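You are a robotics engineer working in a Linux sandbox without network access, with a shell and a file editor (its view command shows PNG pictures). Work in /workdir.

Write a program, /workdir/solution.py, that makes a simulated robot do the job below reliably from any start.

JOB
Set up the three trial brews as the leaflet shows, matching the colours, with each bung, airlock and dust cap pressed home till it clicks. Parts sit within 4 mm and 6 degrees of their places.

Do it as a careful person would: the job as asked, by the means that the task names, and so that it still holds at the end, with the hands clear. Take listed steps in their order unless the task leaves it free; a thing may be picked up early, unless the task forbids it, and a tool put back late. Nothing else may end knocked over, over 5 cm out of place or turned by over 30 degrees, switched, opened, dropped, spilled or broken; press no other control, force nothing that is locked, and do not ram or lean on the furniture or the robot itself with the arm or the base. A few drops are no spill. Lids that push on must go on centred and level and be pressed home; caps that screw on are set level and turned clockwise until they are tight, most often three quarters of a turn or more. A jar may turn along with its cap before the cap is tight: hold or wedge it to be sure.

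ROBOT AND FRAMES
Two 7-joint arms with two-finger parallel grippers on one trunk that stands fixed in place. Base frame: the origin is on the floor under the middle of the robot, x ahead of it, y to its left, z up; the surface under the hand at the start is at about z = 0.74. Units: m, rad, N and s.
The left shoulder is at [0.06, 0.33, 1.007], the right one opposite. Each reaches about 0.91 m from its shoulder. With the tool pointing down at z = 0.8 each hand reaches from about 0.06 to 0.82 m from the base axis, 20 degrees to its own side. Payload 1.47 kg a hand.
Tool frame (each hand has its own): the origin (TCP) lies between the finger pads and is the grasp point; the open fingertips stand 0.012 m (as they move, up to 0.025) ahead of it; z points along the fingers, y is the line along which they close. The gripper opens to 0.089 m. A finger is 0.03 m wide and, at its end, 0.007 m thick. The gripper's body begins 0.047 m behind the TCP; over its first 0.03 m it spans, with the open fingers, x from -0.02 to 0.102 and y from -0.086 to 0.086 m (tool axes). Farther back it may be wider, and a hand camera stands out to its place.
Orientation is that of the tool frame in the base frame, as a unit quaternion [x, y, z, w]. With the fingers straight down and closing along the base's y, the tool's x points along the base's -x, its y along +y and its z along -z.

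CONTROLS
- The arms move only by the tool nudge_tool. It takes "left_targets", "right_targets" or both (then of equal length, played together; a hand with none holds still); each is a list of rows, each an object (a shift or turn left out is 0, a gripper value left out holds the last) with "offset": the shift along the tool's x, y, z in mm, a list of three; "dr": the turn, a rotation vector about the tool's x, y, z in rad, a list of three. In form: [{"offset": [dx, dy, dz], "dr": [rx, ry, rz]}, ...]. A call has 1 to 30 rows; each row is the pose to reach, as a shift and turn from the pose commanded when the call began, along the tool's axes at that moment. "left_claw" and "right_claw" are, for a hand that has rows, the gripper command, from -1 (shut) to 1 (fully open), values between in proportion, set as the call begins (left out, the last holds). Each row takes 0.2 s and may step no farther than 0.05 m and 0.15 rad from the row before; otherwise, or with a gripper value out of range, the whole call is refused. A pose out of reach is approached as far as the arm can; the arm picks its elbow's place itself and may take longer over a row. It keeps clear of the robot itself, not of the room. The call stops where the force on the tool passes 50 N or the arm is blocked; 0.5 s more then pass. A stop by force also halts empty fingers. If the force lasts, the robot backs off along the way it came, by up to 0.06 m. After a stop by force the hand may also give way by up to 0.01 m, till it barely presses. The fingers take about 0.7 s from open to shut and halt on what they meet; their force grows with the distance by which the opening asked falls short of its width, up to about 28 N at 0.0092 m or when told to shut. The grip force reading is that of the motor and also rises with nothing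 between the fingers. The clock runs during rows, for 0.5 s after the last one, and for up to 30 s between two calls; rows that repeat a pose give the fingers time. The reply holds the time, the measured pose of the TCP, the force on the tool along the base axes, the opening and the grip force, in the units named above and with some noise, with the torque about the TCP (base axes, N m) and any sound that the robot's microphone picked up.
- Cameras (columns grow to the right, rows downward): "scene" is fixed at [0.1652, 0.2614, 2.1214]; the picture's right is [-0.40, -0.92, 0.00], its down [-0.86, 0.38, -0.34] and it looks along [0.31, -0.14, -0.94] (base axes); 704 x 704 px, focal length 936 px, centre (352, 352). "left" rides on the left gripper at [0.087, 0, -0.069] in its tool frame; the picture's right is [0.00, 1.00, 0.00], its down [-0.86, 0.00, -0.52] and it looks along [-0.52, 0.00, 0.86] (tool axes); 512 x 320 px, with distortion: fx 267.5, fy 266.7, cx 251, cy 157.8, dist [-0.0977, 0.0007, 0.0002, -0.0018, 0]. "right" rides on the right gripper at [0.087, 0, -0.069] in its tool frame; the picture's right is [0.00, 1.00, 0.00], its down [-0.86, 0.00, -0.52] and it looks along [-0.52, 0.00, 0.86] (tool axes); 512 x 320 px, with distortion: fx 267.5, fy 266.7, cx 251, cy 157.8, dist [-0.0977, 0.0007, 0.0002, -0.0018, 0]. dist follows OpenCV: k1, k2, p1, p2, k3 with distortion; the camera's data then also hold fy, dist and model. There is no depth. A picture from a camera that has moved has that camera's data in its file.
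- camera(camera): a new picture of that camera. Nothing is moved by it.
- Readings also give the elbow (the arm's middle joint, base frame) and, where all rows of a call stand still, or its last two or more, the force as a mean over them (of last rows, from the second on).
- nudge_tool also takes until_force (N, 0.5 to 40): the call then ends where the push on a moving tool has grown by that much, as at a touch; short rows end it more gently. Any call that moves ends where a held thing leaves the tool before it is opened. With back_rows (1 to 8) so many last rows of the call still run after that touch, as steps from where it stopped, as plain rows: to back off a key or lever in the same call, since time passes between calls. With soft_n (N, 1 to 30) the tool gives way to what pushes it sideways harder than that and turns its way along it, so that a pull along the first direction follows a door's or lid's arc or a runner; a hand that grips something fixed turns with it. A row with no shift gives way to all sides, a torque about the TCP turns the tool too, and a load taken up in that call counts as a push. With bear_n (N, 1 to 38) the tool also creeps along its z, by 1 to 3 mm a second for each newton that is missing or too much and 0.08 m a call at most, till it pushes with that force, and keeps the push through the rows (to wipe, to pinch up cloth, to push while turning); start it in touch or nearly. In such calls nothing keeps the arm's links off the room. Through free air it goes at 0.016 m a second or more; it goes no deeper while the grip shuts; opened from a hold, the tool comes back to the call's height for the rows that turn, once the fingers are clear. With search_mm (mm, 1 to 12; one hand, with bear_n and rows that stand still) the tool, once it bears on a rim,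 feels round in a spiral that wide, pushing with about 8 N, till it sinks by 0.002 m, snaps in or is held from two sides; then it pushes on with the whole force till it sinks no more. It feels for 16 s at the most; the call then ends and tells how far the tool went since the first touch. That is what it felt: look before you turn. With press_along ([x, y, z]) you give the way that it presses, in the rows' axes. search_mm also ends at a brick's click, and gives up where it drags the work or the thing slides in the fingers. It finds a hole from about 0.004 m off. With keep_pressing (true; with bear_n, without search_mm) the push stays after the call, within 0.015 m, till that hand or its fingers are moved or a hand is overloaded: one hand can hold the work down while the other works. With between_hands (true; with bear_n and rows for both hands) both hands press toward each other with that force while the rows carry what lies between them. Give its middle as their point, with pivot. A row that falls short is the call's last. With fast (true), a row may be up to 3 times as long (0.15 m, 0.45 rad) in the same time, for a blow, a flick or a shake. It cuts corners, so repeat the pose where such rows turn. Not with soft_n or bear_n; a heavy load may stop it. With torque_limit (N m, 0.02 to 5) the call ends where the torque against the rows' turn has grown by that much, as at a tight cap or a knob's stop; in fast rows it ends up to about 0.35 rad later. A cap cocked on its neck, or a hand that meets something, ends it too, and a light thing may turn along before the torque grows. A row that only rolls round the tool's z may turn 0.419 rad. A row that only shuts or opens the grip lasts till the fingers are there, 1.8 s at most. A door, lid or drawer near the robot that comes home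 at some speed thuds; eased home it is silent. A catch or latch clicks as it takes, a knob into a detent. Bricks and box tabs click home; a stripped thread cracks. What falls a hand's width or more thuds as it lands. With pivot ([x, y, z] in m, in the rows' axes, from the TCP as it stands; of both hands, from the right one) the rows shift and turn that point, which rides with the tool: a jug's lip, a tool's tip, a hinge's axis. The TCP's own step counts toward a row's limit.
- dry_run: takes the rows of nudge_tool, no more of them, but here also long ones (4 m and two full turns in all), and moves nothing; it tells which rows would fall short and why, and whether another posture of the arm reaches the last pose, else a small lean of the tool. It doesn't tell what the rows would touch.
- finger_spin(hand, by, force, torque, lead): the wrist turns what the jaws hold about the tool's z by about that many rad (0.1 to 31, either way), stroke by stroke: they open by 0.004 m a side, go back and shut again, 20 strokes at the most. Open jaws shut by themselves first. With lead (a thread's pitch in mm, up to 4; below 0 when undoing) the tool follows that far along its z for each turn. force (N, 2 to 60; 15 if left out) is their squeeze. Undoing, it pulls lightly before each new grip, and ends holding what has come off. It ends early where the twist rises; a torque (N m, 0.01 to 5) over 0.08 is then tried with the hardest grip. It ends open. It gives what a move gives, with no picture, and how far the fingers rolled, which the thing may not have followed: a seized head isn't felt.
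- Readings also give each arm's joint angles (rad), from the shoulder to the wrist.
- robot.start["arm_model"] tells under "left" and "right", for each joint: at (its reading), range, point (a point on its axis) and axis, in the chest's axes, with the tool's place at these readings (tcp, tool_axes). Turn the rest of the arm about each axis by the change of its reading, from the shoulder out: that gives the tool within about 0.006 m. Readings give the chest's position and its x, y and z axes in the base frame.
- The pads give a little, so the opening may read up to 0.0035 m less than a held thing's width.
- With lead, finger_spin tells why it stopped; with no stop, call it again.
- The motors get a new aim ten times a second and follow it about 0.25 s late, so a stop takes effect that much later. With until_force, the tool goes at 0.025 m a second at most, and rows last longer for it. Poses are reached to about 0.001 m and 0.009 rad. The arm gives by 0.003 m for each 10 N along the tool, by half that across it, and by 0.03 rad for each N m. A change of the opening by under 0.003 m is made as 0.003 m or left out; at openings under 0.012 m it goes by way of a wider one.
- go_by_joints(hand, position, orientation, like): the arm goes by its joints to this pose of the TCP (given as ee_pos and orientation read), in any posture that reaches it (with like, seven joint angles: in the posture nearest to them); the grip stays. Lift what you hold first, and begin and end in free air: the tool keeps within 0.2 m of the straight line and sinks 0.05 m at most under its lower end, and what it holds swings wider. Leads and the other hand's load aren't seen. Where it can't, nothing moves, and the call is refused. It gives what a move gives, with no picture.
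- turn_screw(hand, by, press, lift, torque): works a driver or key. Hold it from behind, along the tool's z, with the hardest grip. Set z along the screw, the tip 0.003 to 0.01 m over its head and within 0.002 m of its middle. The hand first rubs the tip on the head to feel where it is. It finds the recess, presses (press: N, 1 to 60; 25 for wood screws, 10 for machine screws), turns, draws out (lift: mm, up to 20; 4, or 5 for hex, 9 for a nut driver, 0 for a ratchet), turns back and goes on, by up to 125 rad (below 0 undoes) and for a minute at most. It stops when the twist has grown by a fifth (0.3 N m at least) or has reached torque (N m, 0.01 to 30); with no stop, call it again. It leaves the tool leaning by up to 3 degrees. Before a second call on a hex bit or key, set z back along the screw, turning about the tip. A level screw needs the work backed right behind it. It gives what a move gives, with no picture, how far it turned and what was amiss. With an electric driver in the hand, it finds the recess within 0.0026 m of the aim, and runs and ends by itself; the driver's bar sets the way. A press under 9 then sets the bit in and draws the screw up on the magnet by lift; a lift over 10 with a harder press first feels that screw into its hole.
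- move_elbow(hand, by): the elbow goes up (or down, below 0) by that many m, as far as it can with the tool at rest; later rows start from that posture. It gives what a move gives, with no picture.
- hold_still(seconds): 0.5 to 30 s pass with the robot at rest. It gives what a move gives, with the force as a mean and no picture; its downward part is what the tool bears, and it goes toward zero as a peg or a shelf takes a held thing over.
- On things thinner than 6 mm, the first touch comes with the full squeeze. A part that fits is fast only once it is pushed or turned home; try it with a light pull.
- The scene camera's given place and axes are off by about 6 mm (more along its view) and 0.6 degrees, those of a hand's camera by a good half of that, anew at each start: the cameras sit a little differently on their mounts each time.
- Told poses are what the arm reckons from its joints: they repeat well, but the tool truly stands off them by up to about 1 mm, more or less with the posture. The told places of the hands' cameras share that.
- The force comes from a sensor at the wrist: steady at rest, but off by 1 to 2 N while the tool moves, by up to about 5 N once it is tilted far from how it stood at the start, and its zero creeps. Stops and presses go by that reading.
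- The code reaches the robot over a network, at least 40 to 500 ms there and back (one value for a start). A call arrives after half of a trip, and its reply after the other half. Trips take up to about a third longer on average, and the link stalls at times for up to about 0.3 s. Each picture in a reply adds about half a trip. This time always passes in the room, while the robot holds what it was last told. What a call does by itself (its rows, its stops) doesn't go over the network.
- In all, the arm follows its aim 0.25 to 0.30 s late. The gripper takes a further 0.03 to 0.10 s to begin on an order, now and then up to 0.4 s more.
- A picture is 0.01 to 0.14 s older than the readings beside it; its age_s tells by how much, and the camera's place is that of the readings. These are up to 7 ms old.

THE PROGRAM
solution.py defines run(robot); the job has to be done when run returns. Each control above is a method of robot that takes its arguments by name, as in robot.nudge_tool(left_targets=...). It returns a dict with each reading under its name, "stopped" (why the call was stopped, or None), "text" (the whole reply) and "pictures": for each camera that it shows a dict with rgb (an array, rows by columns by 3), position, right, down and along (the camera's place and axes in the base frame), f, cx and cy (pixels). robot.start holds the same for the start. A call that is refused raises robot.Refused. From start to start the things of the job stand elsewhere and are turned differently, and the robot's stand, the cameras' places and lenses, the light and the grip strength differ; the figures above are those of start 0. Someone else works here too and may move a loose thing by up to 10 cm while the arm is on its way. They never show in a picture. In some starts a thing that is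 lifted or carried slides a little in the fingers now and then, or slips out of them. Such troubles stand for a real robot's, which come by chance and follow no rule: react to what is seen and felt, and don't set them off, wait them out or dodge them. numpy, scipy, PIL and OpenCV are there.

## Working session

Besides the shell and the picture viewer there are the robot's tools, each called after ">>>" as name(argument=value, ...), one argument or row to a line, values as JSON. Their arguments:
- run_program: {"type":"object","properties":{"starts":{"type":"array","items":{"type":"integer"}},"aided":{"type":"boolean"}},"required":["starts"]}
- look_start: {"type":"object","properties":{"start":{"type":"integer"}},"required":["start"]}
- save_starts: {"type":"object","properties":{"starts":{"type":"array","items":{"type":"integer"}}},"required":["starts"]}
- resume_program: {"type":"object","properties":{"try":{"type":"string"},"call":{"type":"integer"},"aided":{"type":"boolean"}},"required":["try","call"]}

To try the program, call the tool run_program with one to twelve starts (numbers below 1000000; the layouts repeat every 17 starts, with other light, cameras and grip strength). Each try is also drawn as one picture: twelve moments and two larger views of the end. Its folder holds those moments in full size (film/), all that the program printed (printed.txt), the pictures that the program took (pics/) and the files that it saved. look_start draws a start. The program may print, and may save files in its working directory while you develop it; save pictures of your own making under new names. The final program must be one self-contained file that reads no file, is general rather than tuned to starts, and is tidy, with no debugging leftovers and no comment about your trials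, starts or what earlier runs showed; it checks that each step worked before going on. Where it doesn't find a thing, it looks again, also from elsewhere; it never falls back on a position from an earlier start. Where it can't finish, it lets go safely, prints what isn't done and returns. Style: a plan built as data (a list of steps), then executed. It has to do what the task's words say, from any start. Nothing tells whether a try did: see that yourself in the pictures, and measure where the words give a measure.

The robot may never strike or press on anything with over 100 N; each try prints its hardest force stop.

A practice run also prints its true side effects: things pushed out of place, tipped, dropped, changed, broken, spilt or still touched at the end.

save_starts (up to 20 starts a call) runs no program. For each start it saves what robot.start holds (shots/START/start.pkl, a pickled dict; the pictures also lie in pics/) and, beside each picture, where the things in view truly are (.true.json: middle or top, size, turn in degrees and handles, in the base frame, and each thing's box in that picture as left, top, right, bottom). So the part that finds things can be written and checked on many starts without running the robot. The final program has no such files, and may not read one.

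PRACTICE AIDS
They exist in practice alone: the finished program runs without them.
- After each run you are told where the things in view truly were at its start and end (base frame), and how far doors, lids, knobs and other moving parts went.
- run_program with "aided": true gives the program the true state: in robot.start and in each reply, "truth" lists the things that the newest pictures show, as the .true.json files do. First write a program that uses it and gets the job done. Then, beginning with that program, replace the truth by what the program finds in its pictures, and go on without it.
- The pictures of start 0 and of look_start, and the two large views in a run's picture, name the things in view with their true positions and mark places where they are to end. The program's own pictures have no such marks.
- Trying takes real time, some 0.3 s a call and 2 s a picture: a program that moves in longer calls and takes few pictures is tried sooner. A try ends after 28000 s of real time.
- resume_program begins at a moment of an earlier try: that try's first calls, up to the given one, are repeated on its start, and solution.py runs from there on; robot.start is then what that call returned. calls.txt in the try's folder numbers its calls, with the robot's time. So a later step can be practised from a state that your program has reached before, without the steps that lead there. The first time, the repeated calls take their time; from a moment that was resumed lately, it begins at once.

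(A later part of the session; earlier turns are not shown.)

```bash
cd /workdir && wc -l src/*.py && cat build.py
```

```text
   121 src/a_geom.py
   229 src/b_kinds.py
    86 src/c_kin.py
   224 src/d_view.py
   194 src/e_fit.py
   172 src/f_find.py
   142 src/g_parts.py
   203 src/h_arm.py
   137 src/i_scene.py
   183 src/j_plan.py
   494 src/k_job.py
  2185 total
import glob,sys
s='\n\n'.join(open(f).read().strip('\n')+'\n' for f in sorted(glob.glob('src/*.py')))
if 'dev' in sys.argv: s+=open('dev_tail.py').read().replace('exec(DEV_TRACES)',open('dev_traces.py').read())
open('solution.py','w').write(s);compile(s,'solution.py','exec');print(len(s.split('\n')),'lines')
```

```bash
cd /workdir && cat src/a_geom.py src/b_kinds.py src/c_kin.py
```

```text
import contextlib
import copy
import itertools
from dataclasses import dataclass, replace
from functools import lru_cache

import cv2
import numpy as np
from scipy import ndimage
from scipy.sparse.csgraph import dijkstra
from scipy.spatial import cKDTree
from scipy.spatial.distance import cdist
from scipy.spatial.transform import Rotation


class Trouble(Exception):
    """Something didn't work out; the step is tried again."""


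class NoWay(Trouble):
    """A move can't be made; nothing has happened."""


FAULTS = (Trouble, ValueError, LookupError, cv2.error)              # the others come of pictures that give nothing to fit


# ----------------------------------------------------------------------------------------------
# Geometry
# ----------------------------------------------------------------------------------------------
UP = np.array([0.0, 0.0, 1.0])


def norm(v):
    return np.sqrt(np.einsum("...i,...i", v, v))


def unit(v):
    v = np.asarray(v, float)
    return v / np.maximum(norm(v), 1e-12)[..., None]


def turn(vector):
    """The matrix of a rotation vector."""
    return Rotation.from_rotvec(vector).as_matrix()


def turn_of(matrix):
    """The rotation vector of a matrix."""
    return Rotation.from_matrix(matrix).as_rotvec()


def angle_between(a, b):
    return np.arccos(np.clip(np.sum(unit(a) * unit(b), -1), -1, 1))


def heading(azimuth):
    azimuth = np.asarray(azimuth, float)
    return np.stack([np.cos(azimuth), np.sin(azimuth), np.zeros_like(azimuth)], -1)


def pose(rotation=np.eye(3), position=(0, 0, 0)):
    rotation, position = np.asarray(rotation, float), np.asarray(position, float)
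    out = np.zeros(np.broadcast_shapes(rotation.shape[:-2], position.shape[:-1]) + (4, 4))
    out[..., :3, :3], out[..., :3, 3], out[..., 3, 3] = rotation, position, 1
    return out


def level(spots, height=0.0):
    """The poses of things at (x, y, yaw)."""
    spots = np.asarray(spots, float)
    return pose(turn(spots[..., 2:] * UP), spots * (1, 1, 0) + height * UP)


def shifted(frame, by):
    return pose(frame[..., :3, :3], frame[..., :3, 3] + by)


def apply(frame, points):
    """Points given in a frame (or in each of many frames), in the frame's parent."""
    if np.ndim(points) == 1:
        return frame[..., :3, :3] @ points + frame[..., :3, 3]
    return points @ np.swapaxes(frame[..., :3, :3], -1, -2) + frame[..., None, :3, 3]


def blend(start, end, share):
    """The pose part of the way along the straight line from one pose to another."""
    swing = turn_of(start[:3, :3].T @ end[:3, :3])
    return pose(start[:3, :3] @ turn(swing * share), start[:3, 3] + share * (end[:3, 3] - start[:3, 3]))


def grid(*ranges):
    """All combinations of the values in some ranges, as rows."""
    return np.stack(np.meshgrid(*ranges, indexing="ij"), -1).reshape(-1, len(ranges))


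def circle(count):
    return np.arange(count) * 2 * np.pi / count


def ramp(values, zero, one):
    return np.clip((values - zero) / (one - zero), 0, 1)


def frame_along(axis):
    """A rotation whose z is the axis; its x is level."""
    axis = unit(axis)
    side = np.cross(UP, axis) if abs(axis[2]) < 0.9999 else np.cross([0.0, 1.0, 0.0], axis)
    side = unit(side)
    return np.stack([side, np.cross(axis, side), axis], -1)


def leaning(azimuth, lean, side=1):
    """Tool axes that point down but lean towards an azimuth, with the jaws closing level.

    The camera is on the upper side for side 1 and on the lower side for side -1."""
    azimuth, lean, side = np.broadcast_arrays(azimuth, lean, side)
    z = heading(azimuth) * np.sin(lean)[..., None] - UP * np.cos(lean)[..., None]
    y = -heading(azimuth + np.pi / 2) * side[..., None]
    return np.stack([np.cross(y, z), y, z], -1)


# ----------------------------------------------------------------------------------------------
# The things of the job. Round parts are stacks of cylinders (from, to, radius) above their foot.
# ----------------------------------------------------------------------------------------------
COLOURS = ("red", "yellow", "blue")
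HANDS = ("left", "right")
TABLE, BOARD_TOP, WELL_FLOOR, HOLDER_TOP = 0.74, 0.75, 0.754, 0.78
WELLS = np.array([[-0.09, 0, 0], [0, 0, 0], [0.09, 0, 0]])          # on the holder's top
DOT_OFFSET = np.array([0.033, -0.0363, 0])                          # from a well to its coloured dot


@dataclass(frozen=True)
class Kind:
    name: str
    painted: tuple          # what shows in colour
    solid: tuple            # the outer shape
    rims: tuple = ()        # circles (height, radius) that show as edges
    walls: tuple = ()       # cylinders whose sides show as edges
    grips: tuple = ()       # cylinders that the jaws may close on, each with its use
    rests: tuple = ()       # the leans at which it can be put down
    sinks: float = 0.0      # how deep its foot goes into what is below
    liquid: bool = False

    @property
    def height(self):
        return self.solid[-1][1]

    @property
    def radius(self):
        return max(radius for _, _, radius in self.solid)

    @property
    def size(self):
        """The radius of a ball round it."""
        return np.hypot(self.height / 2, self.radius)


FOR_ALL, FOR_UPRIGHT, FOR_SHIFTING = range(3)                       # the uses of a grip

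BOTTLE = Kind("bottle",
              painted=((0.0045, 0.088, 0.0258), (0.04, 0.0798, 0.029), (0.088, 0.094, 0.024)),
              solid=((0.0, 0.094, 0.029), (0.094, 0.102, 0.025), (0.102, 0.109, 0.019), (0.109, 0.135, 0.0158)),
              rims=((0.004, 0.0245), (0.04, 0.029), (0.0798, 0.029), (0.094, 0.024), (0.135, 0.0155)),
              walls=((0.0045, 0.04, 0.026), (0.04, 0.0798, 0.0288), (0.112, 0.128, 0.0142)),
              grips=((0.04, 0.08, 0.029, FOR_ALL), (0.116, 0.135, 0.0158, FOR_UPRIGHT)),
              rests=(0, np.pi / 2), sinks=HOLDER_TOP - WELL_FLOOR, liquid=True)
BUNG = Kind("bung",
            painted=((0.0, 0.003, 0.009), (0.003, 0.014, 0.0101), (0.014, 0.028, 0.015)),
            solid=((0.0, 0.014, 0.0105), (0.014, 0.028, 0.015)),
            rims=((0.0, 0.009), (0.014, 0.015), (0.028, 0.015), (0.0278, 0.0042)),
            walls=((0.003, 0.014, 0.01), (0.014, 0.028, 0.015)),
            grips=((0.014, 0.028, 0.015, FOR_ALL), (0.001, 0.014, 0.0105, FOR_SHIFTING)),
            rests=(0, np.pi / 2), sinks=0.014)
AIRLOCK = Kind("airlock",
               painted=((0.0, 0.046, 0.0037), (0.0203, 0.0305, 0.0146), (0.045, 0.0632, 0.0076)),
               solid=((0.0, 0.020, 0.004), (0.020, 0.072, 0.015)),
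               rims=((0.0, 0.0032), (0.0203, 0.0146), (0.0305, 0.0146), (0.0632, 0.0076), (0.072, 0.0148)),
               walls=((0.0, 0.02, 0.0037), (0.020, 0.072, 0.0148), (0.045, 0.0632, 0.0077)),
               grips=((0.024, 0.072, 0.015, FOR_ALL), (0.0, 0.018, 0.004, FOR_SHIFTING)),
               rests=(np.pi / 2,), sinks=0.02)
CAP = Kind("dust cap",
           painted=((0.0, 0.013, 0.018),),
           solid=((0.0, 0.013, 0.018),),
           rims=((0.0, 0.0178), (0.013, 0.017), (0.012, 0.018)),
           walls=((0.0, 0.013, 0.018),),
           grips=((0.0, 0.013, 0.018, FOR_ALL),),
           rests=(0, np.pi / 2), sinks=0.007)
DOT = Kind("dot", painted=((0.0, 0.0004, 0.0083),), solid=((0.0, 0.0004, 0.0083),))
KINDS = (BOTTLE, BUNG, AIRLOCK, CAP)


def stacked(lower, upper):
    """The shape of one part seated on another."""
    rise = lower.height - upper.sinks

    def joined(name):
        return getattr(lower, name) + tuple((*(end + rise for end in ends), radius)
                                            for *ends, radius in getattr(upper, name))
    return Kind("brew", joined("painted"), joined("solid"), joined("rims"), joined("walls"), liquid=True)


IN_WELL = replace(BOTTLE, name="brew", painted=((BOTTLE.sinks, *BOTTLE.painted[0][1:]),) + BOTTLE.painted[1:],
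                  rims=BOTTLE.rims[1:], walls=BOTTLE.walls[1:])
BREW_WITH = dict(zip(KINDS, itertools.accumulate((IN_WELL,) + KINDS[1:], stacked)))
BELOW = dict(zip(KINDS, (Kind("holder", (), ((0.0, 0.04, 0.06),)), *BREW_WITH.values())))


def distance_to(cylinders, along, across):
    """How far points lie outside a stack of cylinders (below 0: inside)."""
    nearest = np.inf
    for low, high, radius in cylinders:
        beyond, beside = np.abs(along - (low + high) / 2) - (high - low) / 2, across - radius
        outside = np.hypot(np.maximum(beyond, 0), np.maximum(beside, 0))
        nearest = np.minimum(nearest, outside + np.minimum(np.maximum(beyond, beside), 0))
    return nearest


@dataclass(eq=False)
class Part:
    kind: Kind
    colour: str
    middle: np.ndarray
    axis: np.ndarray        # from the foot to the top

    @classmethod
    def standing(cls, kind, colour, foot, axis=UP):
        return cls(kind, colour, foot + axis * kind.height / 2, axis)

    @property
    def foot(self):
        return self.middle - self.axis * self.kind.height / 2

    @property
    def top(self):
        return self.middle + self.axis * self.kind.height / 2

    @property
    def frame(self):
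        return pose(frame_along(self.axis), self.foot)

    @property
    def lean(self):
        return angle_between(self.axis, UP)

    @property
    def lowest(self):
        return min(self.foot[2] + end * self.axis[2] - radius * np.sin(self.lean)
                   for *ends, radius in self.kind.solid for end in ends)

    @property
    def highest(self):
        return max(self.foot[2] + end * self.axis[2] + radius * np.sin(self.lean)
                   for *ends, radius in self.kind.solid for end in ends)

    @property
    def shade(self):
        """The name of the colour map in which it shows."""
        return f"{self.colour} {self.kind.name}" if self.kind.liquid else self.colour

    def moved(self, frame):
        return Part(self.kind, self.colour, apply(frame, self.middle), frame[:3, :3] @ self.axis)

    def balls(self):
        """Balls along its axis that roughly fill it."""
        steps = [(height, radius) for low, high, radius in self.kind.solid
                 for height in np.linspace(low, high, 2 + int((high - low) / radius))]
        heights, radii = np.array(steps).T
        return self.foot + heights[:, None] * self.axis, radii

    def hull(self):
        """Points round its sides."""
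        middles, radii = self.balls()
        return (middles + radii[:, None] * (heading(circle(3)) @ self.frame[:3, :3].T)[np.arange(len(radii)) % 3])

    def bounds(self):
        ends = np.array([self.foot, self.top])
        return ends.min(0) - self.kind.radius, ends.max(0) + self.kind.radius

    def distance(self, points):
        along = (points - self.foot) @ self.axis
        return distance_to(self.kind.solid, along, norm(points - self.foot - along[..., None] * self.axis))

    def __str__(self):
        return f"{self.colour} {self.kind.name}"


@dataclass(eq=False)
class Box:
    frame: np.ndarray       # at its middle
    half: np.ndarray

    @classmethod
    def between(cls, low, high, frame=np.eye(4)):
        low, high = np.array(low, float), np.array(high, float)
        return cls(frame @ pose(position=(low + high) / 2), (high - low) / 2)

    def bounds(self):
        reach = np.abs(self.frame[:3, :3]) @ self.half
        return self.frame[:3, 3] - reach, self.frame[:3, 3] + reach

    def distance(self, points):
        beyond = np.abs((points - self.frame[:3, 3]) @ self.frame[:3, :3]) - self.half
        return norm(np.maximum(beyond, 0)) + np.minimum(beyond.max(-1), 0)


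@dataclass(eq=False)
class Balls:
    middles: np.ndarray
    radii: np.ndarray

    def bounds(self):
        return (self.middles - self.radii[:, None]).min(0), (self.middles + self.radii[:, None]).max(0)

    def distance(self, points):
        return (cdist(points, self.middles) - self.radii).min(1)


@dataclass(eq=False)
class Holder:
    frame: np.ndarray       # at the middle of its top
    colours: tuple          # of its wells

    def well(self, colour):
        """The middle of a well's mouth."""
        return apply(self.frame, WELLS[self.colours.index(colour)])

    def dot(self, colour):
        return Part(DOT, colour, self.well(colour) + self.frame[:3, :3] @ DOT_OFFSET, UP)

    def content(self, shape, colour):
        return Part.standing(shape, colour, self.well(colour) - BOTTLE.sinks * UP)

    def box(self):
        return Box.between((-0.14, -0.05, TABLE - HOLDER_TOP), (0.14, 0.05, 0), self.frame)


def clearance(things, points, radii=0.0, enough=0.06):
    """For each row of balls: how far they all stay from the things, up to a distance that is enough."""
    flat, radii = points.reshape(-1, 3), np.broadcast_to(radii, points.shape[:-1]).ravel()
    least, reach = np.full(len(flat), enough), radii + enough
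    below, above = (flat - reach[:, None]).T.copy(), (flat + reach[:, None]).T.copy()
    for thing in things:
        low, high = thing.bounds()
        near = np.flatnonzero((below[2] < high[2]) & (below[1] < high[1]) & (above[1] > low[1])
                              & (below[0] < high[0]) & (above[0] > low[0]))
        if len(near):
            least[near] = np.minimum(least[near], thing.distance(flat[near]) - radii[near])
    return least.reshape(points.shape[:-1]).min(-1)


# ----------------------------------------------------------------------------------------------
# Arm kinematics
# ----------------------------------------------------------------------------------------------
class Kinematics:
    """Forward and inverse kinematics of one arm, for many postures at once."""

    MARGIN = 0.2                                                    # kept from the joint limits
    PULL = np.array([0.0, 0.0, 1.0, 0.0, 0.12, 0.0, 0.03])          # how much each joint prefers 0

    def __init__(self, model, chest):
        self.at = np.array(model["at"])
        self.low, self.high = np.array(model["range"]).T + [[self.MARGIN], [-self.MARGIN]]
        self.points = apply(chest, np.array(model["point"]))
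        self.axes = unit(np.array(model["axis"]) @ chest[:3, :3].T)
        axes = Rotation.from_matrix(np.array(model["tool_axes"]).T).as_matrix()
        self.tool = chest @ pose(axes, model["tcp"])
        self.shoulder = self.points[0]
        self.cross = np.array([np.cross(np.eye(3), axis) for axis in self.axes])
        low, high = self.low.copy(), self.high.copy()
        low[[0, 2, 6]], high[[0, 2, 6]] = (-2.0, -0.7, 0), (2.0, 0.7, 0)
        postures = np.random.default_rng(0).uniform(low, high, (40000, 7))
        tools, points, _ = self.forward(postures)
        useful = (points[:, 3, 2] > self.shoulder[2]) & (tools[:, 0, 3] > 0.1) & (tools[:, 2, 2] < 0.4)
        self.seeds, self.seed_tools = postures[useful], tools[useful]
        self.seed_tree = cKDTree(self._key(self.seed_tools))

    @staticmethod
    def _key(tools):
        return np.hstack([tools[:, :3, 3] - 0.2 * tools[:, :3, 2], 0.2 * tools[:, :3, 2]])

    def forward(self, postures):
        """Tool poses, and a point on each joint's axis with that axis."""
        change = np.atleast_2d(postures) - self.at
        count = len(change)
        rotation, shift = np.tile(np.eye(3), (count, 1, 1)), np.zeros((count, 3))
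        points, axes = np.empty((count, 7, 3)), np.empty((count, 7, 3))
        sines, versines = np.sin(change)[..., None, None], 1 - np.cos(change)[..., None, None]
        for j, cross in enumerate(self.cross):
            points[:, j], axes[:, j] = rotation @ self.points[j] + shift, rotation @ self.axes[j]
            rotation = rotation @ (np.eye(3) + sines[:, j] * cross + versines[:, j] * (cross @ cross))
            shift = points[:, j] - rotation @ self.points[j]
        return pose(rotation, shift) @ self.tool, points, axes

    def follow(self, goals, postures, rounds=14, pull=0.0):
        """Postures near the given ones that reach the goals, and whether they do."""
        postures = np.array(postures, float)
        for left in range(rounds, -1, -1):
            tools, points, axes = self.forward(postures)
            swing = Rotation.from_matrix(goals[:, :3, :3] @ np.swapaxes(tools[:, :3, :3], 1, 2)).as_rotvec()
            miss = np.hstack([goals[:, :3, 3] - tools[:, :3, 3], 0.25 * swing])
            if not left:
                return postures, norm(miss) < 0.001
            levers = np.cross(axes, tools[:, None, :3, 3] - points)
            jacobian = np.concatenate([levers, 0.25 * axes], 2)
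            pressed = np.maximum(postures - self.high + 0.2, 0) + np.minimum(postures - self.low - 0.2, 0)
            wish = -(pull * self.PULL * postures + pressed) * (left > 4)
            miss = miss - np.einsum("nji,nj->ni", jacobian, wish)
            gram = np.swapaxes(jacobian, 1, 2) @ jacobian + 2e-4 * np.eye(6)
            step = wish + (jacobian @ np.linalg.solve(gram, miss[..., None]))[..., 0]
            step *= np.minimum(1, 0.6 / np.maximum(np.abs(step).max(1, keepdims=True), 1e-9))
            postures = np.clip(postures + step, self.low, self.high)

    def strain(self, postures):
        """How awkward postures are: twisted, near a limit, stretched or with a straight wrist."""
        _, points, axes = self.forward(postures)
        room = np.minimum(postures - self.low, self.high - postures)
        stretch = norm(points[:, 4] - self.shoulder)
        straight = np.abs(np.sum(axes[:, 4] * axes[:, 6], 1))
        return (0.5 * (self.PULL * postures ** 2).sum(1) + 2 * np.maximum(0.4 - room, 0).sum(1)
                + 30 * np.maximum(stretch - 0.605, 0) + 15 * np.maximum(straight - 0.95, 0)
                + 10 * np.maximum(self.shoulder[2] + 0.03 - points[:, 3, 2], 0))

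    def solve(self, goals, tries=3):
        """For each goal: the least awkward posture and its strain, infinite if there is none."""
        _, nearest = self.seed_tree.query(self._key(goals), tries)
        nearest, many = nearest.ravel(), np.repeat(goals, tries, 0)
        seeds, tools = self.seeds[nearest], self.seed_tools[nearest]
        sense = np.sign(self.axes[6] @ self.tool[:3, 2])
        seeds[:, 6] = sense * np.arctan2(np.sum(many[:, :3, 0] * tools[:, :3, 1], 1),
                                         np.sum(many[:, :3, 0] * tools[:, :3, 0], 1))
        postures, reached = self.follow(many, seeds, pull=0.7)
        strain = np.where(reached, self.strain(postures), np.inf).reshape(-1, tries)
        rows, best = np.arange(len(goals)), strain.argmin(1)
        return postures.reshape(-1, tries, 7)[rows, best], strain[rows, best]
```

```bash
cd /workdir && cat src/d_view.py src/e_fit.py
```

```text
# ----------------------------------------------------------------------------------------------
# Hand cameras
# ----------------------------------------------------------------------------------------------
RAY_NOISE = 0.0011                                                  # rad, of a feature in a picture


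class Camera:
    """The lens of a hand camera, and how far it truly sits from its told place."""

    def __init__(self, picture, tool):
        self.focal = np.array([picture["f"], picture.get("fy", picture["f"])])
        self.middle = np.array([picture["cx"], picture["cy"]])
        self.dist = np.array(picture.get("dist", np.zeros(5)), float)
        self.shape = picture["rgb"].shape[:2]
        self.on_tool = np.linalg.inv(tool) @ self.told(picture)
        self.error = np.zeros(6)
        self.table_colour = np.array([125.0, 133.0, 100.0])
        self.sights = self.sight(np.indices(self.shape)[::-1].reshape(2, -1).T).reshape(*self.shape, 3)

    @staticmethod
    def told(picture):
        axes = np.array([picture["right"], picture["down"], picture["along"]]).T
        return pose(Rotation.from_matrix(axes).as_matrix(), picture["position"])

    def correction(self):
        return pose(turn(self.error[3:]), self.error[:3])

    def sight(self, pixels):
        """The directions of pixels, in the camera's frame."""
        matrix = np.array([[self.focal[0], 0, self.middle[0]], [0, self.focal[1], self.middle[1]], [0, 0, 1]])
        flat = cv2.undistortPointsIter(np.array(pixels, float).reshape(-1, 1, 2), matrix, self.dist, None, None,
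                                       (cv2.TERM_CRITERIA_COUNT, 20, 0))[:, 0]
        return unit(np.c_[flat, np.ones(len(flat))])

    def pixels(self, points):
        """The pixels of points in the camera's frame; far off the picture where they are out of view."""
        depth = np.maximum(points[..., 2], 1e-6)
        x, y = points[..., 0] / depth, points[..., 1] / depth
        r2 = np.minimum(x * x + y * y, 2.2)
        k1, k2, p1, p2, k3 = self.dist
        radial = 1 + r2 * (k1 + r2 * (k2 + r2 * k3))
        x, y = np.clip(x, -3, 3), np.clip(y, -3, 3)
        bent = np.stack([x * radial + 2 * p1 * x * y + p2 * (r2 + 2 * x * x),
                         y * radial + p1 * (r2 + 2 * y * y) + 2 * p2 * x * y], -1)
        return bent * self.focal + self.middle


def sample(image, pixels):
    """Interpolated values of a picture; zero outside it."""
    flat = pixels.reshape(-1, 2).astype(np.float32)
    rows = np.vstack([flat, np.zeros((-len(flat) % 1024, 2), np.float32)]).reshape(-1, 1024, 2)
    if not len(flat):
        return np.zeros(pixels.shape[:-1] + image.shape[2:], np.float32)
    values = cv2.remap(image, rows, None, cv2.INTER_LINEAR).reshape(-1, *image.shape[2:])
    return values[:len(flat)].reshape(pixels.shape[:-1] + image.shape[2:])


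def fingertip(gap):
    """How far the fingertips stand ahead of the TCP at an opening."""
    return np.sqrt(0.055 ** 2 - (gap / 2 - 0.009) ** 2) - 0.0299


def finger_boxes(gap):
    """Both fingers as boxes (low corner, high corner) in the tool frame: ends, shanks and links."""
    tip, face = fingertip(gap), gap / 2
    one = [((-0.016, face, tip - 0.007), (0.016, face + 0.007, tip)),
           ((-0.015, face, tip - 0.042), (0.015, face + 0.013, tip - 0.008)),
           ((-0.015, face, tip - 0.060), (0.015, face + 0.026, tip - 0.042)),
           ((-0.009, face + 0.015, tip - 0.085), (0.009, face + 0.043, tip - 0.056))]
    return one + [((a[0], -b[1], a[2]), (b[0], -a[1], b[2])) for a, b in one]


class View:
    """One picture of a hand camera."""

    def __init__(self, camera, picture, tool, gap):
        self.camera, self.gap, self.raw = camera, gap, picture["rgb"]
        self.told = Camera.told(picture)
        self.on_tool = np.linalg.inv(tool) @ self.told
        self.settle()

    def settle(self):
        """Takes up the camera's correction, and marks what the fingers leave open to view."""
        self.frame, self.tool = self.told @ self.camera.correction(), self.told @ np.linalg.inv(self.camera.on_tool)
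        self.eye = self.frame[:3, 3]
        hidden = np.zeros(self.camera.shape, np.uint8)
        for low, high in finger_boxes(self.gap):
            if high[2] > -0.04:
                corners = grid(*zip(np.maximum(low, [-1, -1, -0.05]), high))
                outline = cv2.convexHull(self.project(apply(self.tool, corners)).round().astype(np.int32))
                cv2.fillConvexPoly(hidden, outline, 1)
        self.open = 1 - cv2.dilate(hidden, np.ones((7, 7), np.uint8)).astype(np.float32)

    def paint(self):
        """Makes maps of the colours that matter and of the edges, with the light's cast and brightness taken out."""
        rgb = cv2.GaussianBlur(self.raw.astype(np.float32), (0, 0), 0.6)
        rgb *= np.array([0.9, 1.0, 0.72], np.float32) / self.camera.table_colour.astype(np.float32)
        light = rgb.sum(2)
        r, g, b = np.moveaxis((rgb + 0.02) / (light[..., None] + 0.06), 2, 0)
        lit = ramp(light, 0.3, 0.55)
        maps = {"red": ramp(r - 2 * g + b, 0.07, 0.21) * lit,
                "yellow": ramp(g - b, 0.16, 0.27) * ramp(r - g, -0.04, 0.04) * lit,
                "blue": ramp(b - r, -0.06, 0.16) * ramp(light, 0.2, 0.4),
                "glass": ramp(g - r, 0.045, 0.085) * ramp(b - g, 0.0, -0.03),
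                "green": ramp(r - 2 * g + b, -0.09, -0.12) * ramp(r - g, 0.01, -0.01) * lit,
                "white": ramp(r - 2 * g + b, -0.115, -0.085) * ramp(np.abs(r - g - 0.01), 0.05, 0.035)
                * ramp(light, 1.2, 1.8)}
        brown = ramp(r - g, 0.04, 0.09) * ramp(g - b, 0.02, 0.05) * (1 - maps["red"]) * (1 - maps["yellow"])
        maps["wood"] = brown * ramp(light, 1.5, 2.0) * ramp(g - b, 0.08, 0.11)
        maps["dark wood"] = brown - maps["wood"]
        plum = np.maximum(ramp(g - b - 0.55 * (r - g), 0.025, 0.0), 0.6 * ramp(g - b, 0.12, 0.09) * ramp(light, 1.4, 1.1))
        maps["red bottle"] = ramp(r - g, 0.17, 0.29) * ramp(light, 0.7, 1.0) * ramp(g - b, 0.01, 0.04)
        maps["yellow bottle"] = maps["yellow"]
        maps["blue bottle"] = np.maximum(maps["blue"], plum * ramp(r - g, 0.0, 0.04) * ramp(light, 1.7, 1.3) * lit)
        maps.update({f"{colour} brew": np.maximum(maps[colour], maps[f"{colour} bottle"]) for colour in COLOURS})
        self.maps = {name: (255 * values).astype(np.uint8) for name, values in maps.items()}
        down, right = np.gradient(np.log(cv2.GaussianBlur(rgb, (0, 0), 0.5) + 0.15), axis=(0, 1))
        tensor = np.stack([(right * right).sum(2), (right * down).sum(2), (down * down).sum(2)], -1)
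        strength = np.sqrt(tensor[..., 0] + tensor[..., 2])[..., None] + 1e-6
        self.edges = (10000 * tensor / (strength * (strength + 0.08))).astype(np.int16)     # xx, xy, yy

    def map(self, name):
        return self.maps[name] / np.float32(255)

    def project(self, points):
        return self.camera.pixels((points - self.eye) @ self.frame[:3, :3])

    def rays(self, pixels):
        return self.camera.sight(pixels) @ self.frame[:3, :3].T


def meeting(frame_one, one, frame_two, two):
    """Where pairs of rays meet, and by what angle they miss each other."""
    one, two = one @ frame_one[:3, :3].T, two @ frame_two[:3, :3].T
    base = frame_two[:3, 3] - frame_one[:3, 3]
    across = np.cross(one, two)
    reach = np.sum(np.cross(base, two) * across, 1) / np.maximum(np.sum(across * across, 1), 1e-9)
    miss = across @ base / np.sqrt(norm(np.cross(base, one)) ** 2 + norm(np.cross(base, two)) ** 2)
    return frame_one[:3, 3] + one * reach[:, None], miss


@dataclass(eq=False)
class Features:
    """What is kept of a view to calibrate its camera."""
    camera: Camera
    told: np.ndarray
    sights: np.ndarray
    described: np.ndarray

    @classmethod
    def of(cls, view):
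        grey = cv2.cvtColor(view.raw, cv2.COLOR_RGB2GRAY)
        grey = cv2.convertScaleAbs(cv2.GaussianBlur(grey, (0, 0), 0.5), alpha=120 / max(np.median(grey), 20))
        clear = cv2.erode(view.open.astype(np.uint8), np.ones((21, 21), np.uint8))
        keys, described = cv2.SIFT_create(900, contrastThreshold=0.012).detectAndCompute(grey, clear)
        if len(keys) > 1:
            return cls(view.camera, view.told, view.camera.sight(cv2.KeyPoint_convert(keys) - 0.25), np.uint8(described))

    def shared(self, other):
        """The sights in each of two views of the features that both show."""
        found = cv2.BFMatcher().knnMatch(np.float32(self.described), np.float32(other.described), k=2)
        good = np.array([(a.queryIdx, a.trainIdx) for a, b in found if a.distance < 0.78 * b.distance], int).reshape(-1, 2)
        one, two = self.sights[good[:, 0]], other.sights[good[:, 1]]
        points, miss = meeting(self.told, one, other.told, two)
        near = (np.abs(miss) < 0.04) & (points[:, 2] > 0.6) & (points[:, 2] < 1.05) & (norm(points[:, :2]) < 1.3)
        return one[near], two[near]


class Calibration:
    """Finds how the cameras truly sit on their mounts; the better, the more views it is given."""

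    ENOUGH = 40                                                     # views of one camera

    def __init__(self, cameras):
        self.cameras, self.features, self.pairs = cameras, [], []
        self.errors = np.zeros(6 * len(cameras))                    # of each camera, then of each view

    def add(self, view):
        new = sum(old.camera is view.camera for old in self.features) < self.ENOUGH and Features.of(view)
        if new:
            for index, old in enumerate(self.features):
                if 0.03 < norm(old.told[:3, 3] - new.told[:3, 3]) < 0.6:
                    one, two = old.shared(new)
                    self.pairs += [(index, len(self.features), one, two)] * (len(one) >= 4)
            self.features.append(new)

    def solve(self):
        count, known = len(self.features), len(self.errors)
        owners = np.eye(len(self.cameras))[[self.cameras.index(own.camera) for own in self.features]]
        spread = np.kron(np.c_[owners, np.eye(count)], np.eye(6))
        doubt = np.r_[np.tile([0.004] * 3 + [0.006] * 3, len(self.cameras)), np.tile([0.0004] * 3 + [0.0008] * 3, count)]
        errors, probes = np.r_[self.errors, np.zeros(len(doubt) - known)], np.vstack([np.zeros(6), 1e-6 * np.eye(6)])
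        for scale in (20, 8, 4) * (not errors.any()) + (2, 1.5, 1.5) * (len(errors) > known):
            frames = [own.told @ pose(turn(error[3:] + probes[:, 3:]), error[:3] + probes[:, :3])
                      for own, error in zip(self.features, (spread @ errors).reshape(-1, 6))]
            normal, pull = np.zeros((len(spread), len(spread))), np.zeros(len(spread))
            for i, j, one, two in self.pairs:
                _, miss = meeting(frames[i][0], one, frames[j][0], two)
                slopes = np.array([meeting(frame, one, frames[j][0], two)[1] for frame in frames[i][1:]]
                                  + [meeting(frames[i][0], one, frame, two)[1] for frame in frames[j][1:]])
                slopes, miss = (slopes - miss) / 1e-6 / RAY_NOISE, miss / RAY_NOISE
                weight = 1 / (1 + (miss / scale) ** 2) ** 2
                own = np.r_[6 * i:6 * i + 6, 6 * j:6 * j + 6]
                normal[np.ix_(own, own)] += (slopes * weight) @ slopes.T
                pull[own] += slopes @ (weight * miss)
            errors -= np.linalg.solve(spread.T @ normal @ spread + np.diag(doubt ** -2.0),
                                      spread.T @ pull + errors / doubt ** 2)
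        self.errors = errors
        for camera, error in zip(self.cameras, errors.reshape(-1, 6)):
            camera.error = error


def tune(views):
    """Takes from the first views each camera's told place on its tool, and how it shows the table's colour."""
    for camera in {view.camera for view in views}:
        own = [view for view in views if view.camera is camera]
        mounts = np.array([view.on_tool for view in own])
        camera.on_tool = pose(Rotation.from_matrix(mounts[:, :3, :3]).mean().as_matrix(), mounts[:, :3, 3].mean(0))
        pixels = np.concatenate([view.raw[view.open > 0][::7] for view in own]).astype(float)
        red, green, blue = pixels.T
        camera.table_colour = np.median(pixels[(green > 0.95 * red) & (green > 1.15 * blue) & (green > 60)], 0)
    for view in views:
        view.settle()
        view.paint()
# ----------------------------------------------------------------------------------------------
# Fitting round parts to pictures. A freedom has a row for each way that a part may be off:
# a likely shift of its middle and of its axis.
# ----------------------------------------------------------------------------------------------
LOOSE = np.diag([0.02, 0.02, 0.02, 0.5, 0.5, 0.5])
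UNTURNED, SLIDING = LOOSE[:3], LOOSE[:2]


def displaced(part, freedom, amounts):
    change = amounts @ freedom
    return part.middle + change[..., :3], unit(part.axis + change[..., 3:])


def outline_distance(eyes, rays, feet, axes, cylinders):
    """How far rays pass outside the outline of a round part (below 0: inside), for each of many poses."""
    feet, axes = np.atleast_2d(feet), np.atleast_2d(axes)
    moments = np.cross(eyes, rays)
    cosine = axes @ rays.T
    sine = np.sqrt(np.maximum(1 - cosine ** 2, 1e-8))
    across = np.abs(axes @ moments.T - np.cross(axes, feet) @ rays.T) / sine
    foot_on_rays = np.cross(rays, moments)
    along = (axes @ foot_on_rays.T - np.sum(axes * feet, 1)[:, None] + cosine * (feet @ rays.T)) / sine
    nearest = np.inf
    for low, high, radius in cylinders:
        beyond = np.abs(along - (low + high) / 2 * sine) - (high - low) / 2 * sine
        thin = np.maximum(radius * np.abs(cosine), 1e-4)
        u, v = np.maximum(beyond, 1e-7) / thin, across / radius
        size = np.sqrt(u * u + v * v)
        rim = size * (size - 1) / np.sqrt((u / thin) ** 2 + (v / radius) ** 2)
        end = np.where(beyond > 0, rim, beyond - thin * np.sqrt(np.maximum(1 - v * v, 0)))
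        nearest = np.minimum(nearest, np.maximum(end, across - radius))
    return nearest


def window(view, point, radius):
    """The rows and columns of a view round a point."""
    middle = view.project(point)
    half = 1.25 * radius * view.camera.focal[0] / max((point - view.eye) @ view.frame[:3, 2], 0.04)
    low = np.clip(middle - half, 0, view.camera.shape[::-1]).astype(int)
    high = np.clip(middle + half + 1, 0, view.camera.shape[::-1]).astype(int)
    return slice(low[1], high[1]), slice(low[0], high[0])


def drawn(view, part, cylinders):
    """A window round a part, and the distance of its pixels from the outline of some of its cylinders."""
    where = window(view, part.middle, part.kind.size + 0.008)
    rays = view.camera.sights[where] @ view.frame[:3, :3].T
    distance = outline_distance(view.eye, rays.reshape(-1, 3), part.foot, part.axis, cylinders)
    return where, distance.reshape(rays.shape[:2])


def likeness(views, part):
    """From 0 to 1: how well a part's colour fills its outline and stops there. Some views may be blocked."""
    scores = []
    for view in views:
        where, distance = drawn(view, part, part.kind.painted)
        seen, colour, inside = view.open[where], view.maps[part.shade][where] / 255, distance < 0
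        if np.sum(seen * inside) > 0.4 * inside.sum():
            around = np.sum(seen * colour * ~inside * (distance < 0.005))
            scores.append(np.sum(seen * inside * colour) / (np.sum(seen * inside) + around))
    return np.mean(sorted(scores)[len(scores) // 4:]) if scores else 0.0


def outline_edges(view, part, search):
    """Rays through the colour's edges that lie within some distance of the part's outline."""
    where, distance = drawn(view, part, part.kind.painted)
    if min(distance.shape) < 3:
        return np.zeros((0, 3))
    slope = np.stack(np.gradient(distance)[::-1], -1)
    steep = np.maximum(norm(slope), 1e-9)
    on = (np.abs(distance) < 0.5 * steep) & (steep < 2 * np.median(steep))
    if not on.any():
        return np.zeros((0, 3))
    normals = unit(slope[on])
    pixels = np.argwhere(on)[:, ::-1] + (where[1].start, where[0].start) - normals * (distance / steep)[on, None]
    span = np.clip(search * view.camera.focal[0] / norm(part.middle - view.eye), 2.0, 16.0)
    steps = np.arange(-round(span) - 3, round(span) + 3.1, 0.5)
    lines = pixels[:, None] + steps[:, None] * normals[:, None]
    colour = sample(view.map(part.shade), lines)
    fall = -ndimage.gaussian_filter1d(colour, 2.0, axis=1, order=1, mode="nearest")
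    fall *= ndimage.minimum_filter1d(sample(view.open, lines), 7, axis=1) > 0.9
    rows, peak = np.arange(len(lines)), (fall * np.exp(-0.5 * (steps / span) ** 2))[:, 5:-5].argmax(1) + 5
    found = (colour[rows, peak - 5] - colour[rows, peak + 5] > 0.4) & (fall[rows, peak] > 0.04)
    change = norm(ndimage.gaussian_filter1d(sample(np.sqrt(view.raw, dtype=np.float32), lines), 1.2, axis=1, order=1, mode="nearest"))
    near = peak[:, None] + np.arange(-4, 5)
    weight = (change[rows[:, None], near] * np.sqrt(np.maximum(fall[rows[:, None], near], 0))) ** 3 + 1e-18
    offset = np.sum(weight * steps[near], 1) / weight.sum(1)
    edges = (pixels + offset[:, None] * normals)[found]
    return view.rays(edges) if len(edges) else np.zeros((0, 3))


def fit_outline(views, part, freedom=LOOSE, search=0.005):
    """Moves a part onto the edges of its colour."""
    amounts, probes = np.zeros(len(freedom)), 1e-3 * np.eye(len(freedom) + 1, len(freedom), -1)
    for reach in (search, search * 0.6, 0.002, 0.001):
        now = Part(part.kind, part.colour, *displaced(part, freedom, amounts))
        edges = [outline_edges(view, now, reach) for view in views]
        if sum(map(len, edges)) < 12:
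            break
        rays = np.concatenate(edges)
        eyes = np.concatenate([np.tile(view.eye, (len(found), 1)) for view, found in zip(views, edges)])
        noise = 0.0001 + 0.002 * norm(eyes - now.middle)
        steepest = 2 * (norm(freedom[:, :3]) + part.kind.size * norm(freedom[:, 3:])) / noise[:, None]
        for _ in range(4):
            middles, axes = displaced(part, freedom, amounts + probes)
            miss = outline_distance(eyes, rays, middles - axes * part.kind.height / 2, axes, part.kind.painted) / noise
            slopes = np.clip((miss[1:] - miss[0]).T / 1e-3, -steepest, steepest)
            weight = 0.1 / (1 + (miss[0] / np.maximum(1.2, 0.5 * reach / noise)) ** 2) ** 2
            amounts = amounts - np.linalg.solve(slopes.T @ (weight[:, None] * slopes) + np.eye(len(freedom)),
                                                slopes.T @ (weight * miss[0]) + amounts)
    return Part(part.kind, part.colour, *displaced(part, freedom, amounts))


def edges_of(view, part):
    """Points on the rims and sides of a part that a view shows, with their pixels and their normals in the picture."""
    eye = apply(np.linalg.inv(part.frame), view.eye)
    spacing, points, ways = 0.012 * norm(view.eye - part.middle), [], []
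    for height, radius in part.kind.rims:
        angles = circle(int(7 * radius / spacing) + 4)
        points.append(heading(angles) * radius + UP * height)
        ways.append(heading(angles + np.pi / 2))
    for (low, high, radius), side in itertools.product(part.kind.walls, (-1, 1)):
        angle = np.arctan2(eye[1], eye[0]) + side * np.arccos(min(radius / norm(eye[:2]), 1))
        heights = np.linspace(low, high, int((high - low) * norm(unit(eye)[:2]) / spacing) + 2)[1:-1]
        points.append(heading(angle) * radius + UP * heights[:, None])
        ways.append(np.tile(UP, (len(heights), 1)))
    points, ways = np.concatenate(points), np.concatenate(ways)
    sights = points[:, None] + unit(eye - points)[:, None] * np.arange(0.002, 0.07, 0.002)[:, None]
    shown = distance_to(part.kind.painted, sights[..., 2], norm(sights[..., :2])).min(1) > -0.0004
    points, ways = apply(part.frame, points[shown]), ways[shown] @ part.frame[:3, :3].T
    pixels = view.project(points)
    normals = unit(view.project(points + 1e-4 * ways) - pixels)[:, ::-1] * (1, -1)
    seen = sample(view.open, pixels) > 0.9
    return points[seen], pixels[seen], normals[seen]


def edge_profiles(views, part, freedom, steps):
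    """How edge-like the pictures are at some steps across a part's edges, and how far these move with each freedom."""
    profiles, slopes = [], []
    for view in views:
        points, pixels, normals = edges_of(view, part)
        moves = freedom[:, None, :3] + np.cross(np.cross(part.axis, freedom[:, 3:])[:, None], points - part.middle)
        slopes.append(np.sum((view.project(points + 0.01 * moves) - pixels) * normals, -1) / 0.01)
        lines, (x, y) = pixels[:, None] + steps[:, None] * normals[:, None], normals.T
        across = np.einsum("nsk,kn->ns", sample(view.edges, lines), np.array([x * x, 2 * x * y, y * y]) / 10000)
        profiles.append(across * sample(view.open, lines))
    return np.concatenate(profiles).astype(np.float32), np.concatenate(slopes, 1).astype(np.float32)


def edge_support(views, part):
    """From 0 to 1: how much better a part's edges lie on edges of any colour than lines a little beside them."""
    profiles, _ = edge_profiles(views, part, SLIDING, np.array([0.0, -5, -3, 3, 5]))
    return np.sum(profiles[:, 0] - profiles[:, 1:].mean(1)) / max(len(profiles), 30)


def fit_edges(views, part, freedom, stickiness=0.006):
    """Moves a part onto edges of any colour; it stays where it is unless that fits clearly worse."""
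    random, amounts = np.random.default_rng(0), np.zeros(len(freedom))
    for spreads in ((1.0, 0.3, 0.15), (0.2, 0.1, 0.05), (0.04, 0.02, 0.01, 0.005)):
        now = Part(part.kind, part.colour, *displaced(part, freedom, amounts))
        spacing = 0.5 if spreads[0] == 1 else 0.2
        profiles, slopes = edge_profiles(views, now, freedom, spacing * np.arange(-60, 61))
        profiles[:, (0, -1)] = 0
        best, starts = np.zeros((1, len(freedom))), 121 * np.arange(len(profiles))
        for spread in spreads:
            count = 40 * 3 ** min(len(freedom), 4) if spread == 1 else 300
            tried = np.vstack([best, best[np.arange(count) % len(best)] + spread * random.normal(size=(count, len(freedom)))
                               * np.linspace(0.3, 1.3, count)[:, None]])
            places = np.clip(np.float32(tried / spacing) @ slopes + np.float32(60.5), 0, 120).astype(np.int32)
            support = profiles.ravel()[places + starts].sum(1) / max(len(profiles), 30)
            best = tried[np.argsort(stickiness * np.log1p(norm((amounts + tried) / 0.2) ** 2) - support)[:10]]
        amounts = amounts + best[0]
    return Part(part.kind, part.colour, *displaced(part, freedom, amounts))


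def fit_in_hand(view, held):
    """A part in the jaws as a view shows it, in the tool frame. Unless it has clearly slid, it is only trimmed.

    A cap that merely seems a little larger or smaller has not slid; highlights mislead on a bottle held by its neck."""
    part, jaws = held.moved(view.tool), view.tool[:3, 1]
    if part.kind == BUNG:
        squash = np.eye(3) + (min(view.gap / 0.0305, 1) - 1) * np.outer(jaws, jaws)
        view = copy.copy(view)
        view.eye = part.middle + np.linalg.solve(squash, view.eye - part.middle)
        view.frame = pose(squash @ view.frame[:3, :3], view.eye)
    sight, lever = unit(part.middle - view.eye), part.middle - apply(view.tool, 0.012 * UP)
    ways = np.array([np.r_[np.cross(jaws, sight), 0, 0, 0], np.r_[jaws, 0, 0, 0],
                     np.r_[np.cross(jaws, lever), np.cross(jaws, part.axis)], np.r_[sight, 0, 0, 0]])
    trimmed = fit_edges([view], part, ways[:3] * np.array([[0.0015], [0.0005], [0.02]]))
    slid = fit_edges([view], part, ways * np.array([[0.006], [0.0005], [0.15], [0.005]]), 0.003)
    resized = fit_edges([view], trimmed, ways * np.array([[0.0007], [0.0005], [0.01], [0.002]])) if part.kind == CAP else trimmed
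    clearly = 0.08 if part.kind != BOTTLE else 0.12 if view.gap > BOTTLE.radius * 1.5 else 0.22
    best = slid if edge_support([view], slid) > edge_support([view], resized) + clearly else trimmed
    return best.moved(np.linalg.inv(view.tool))
```

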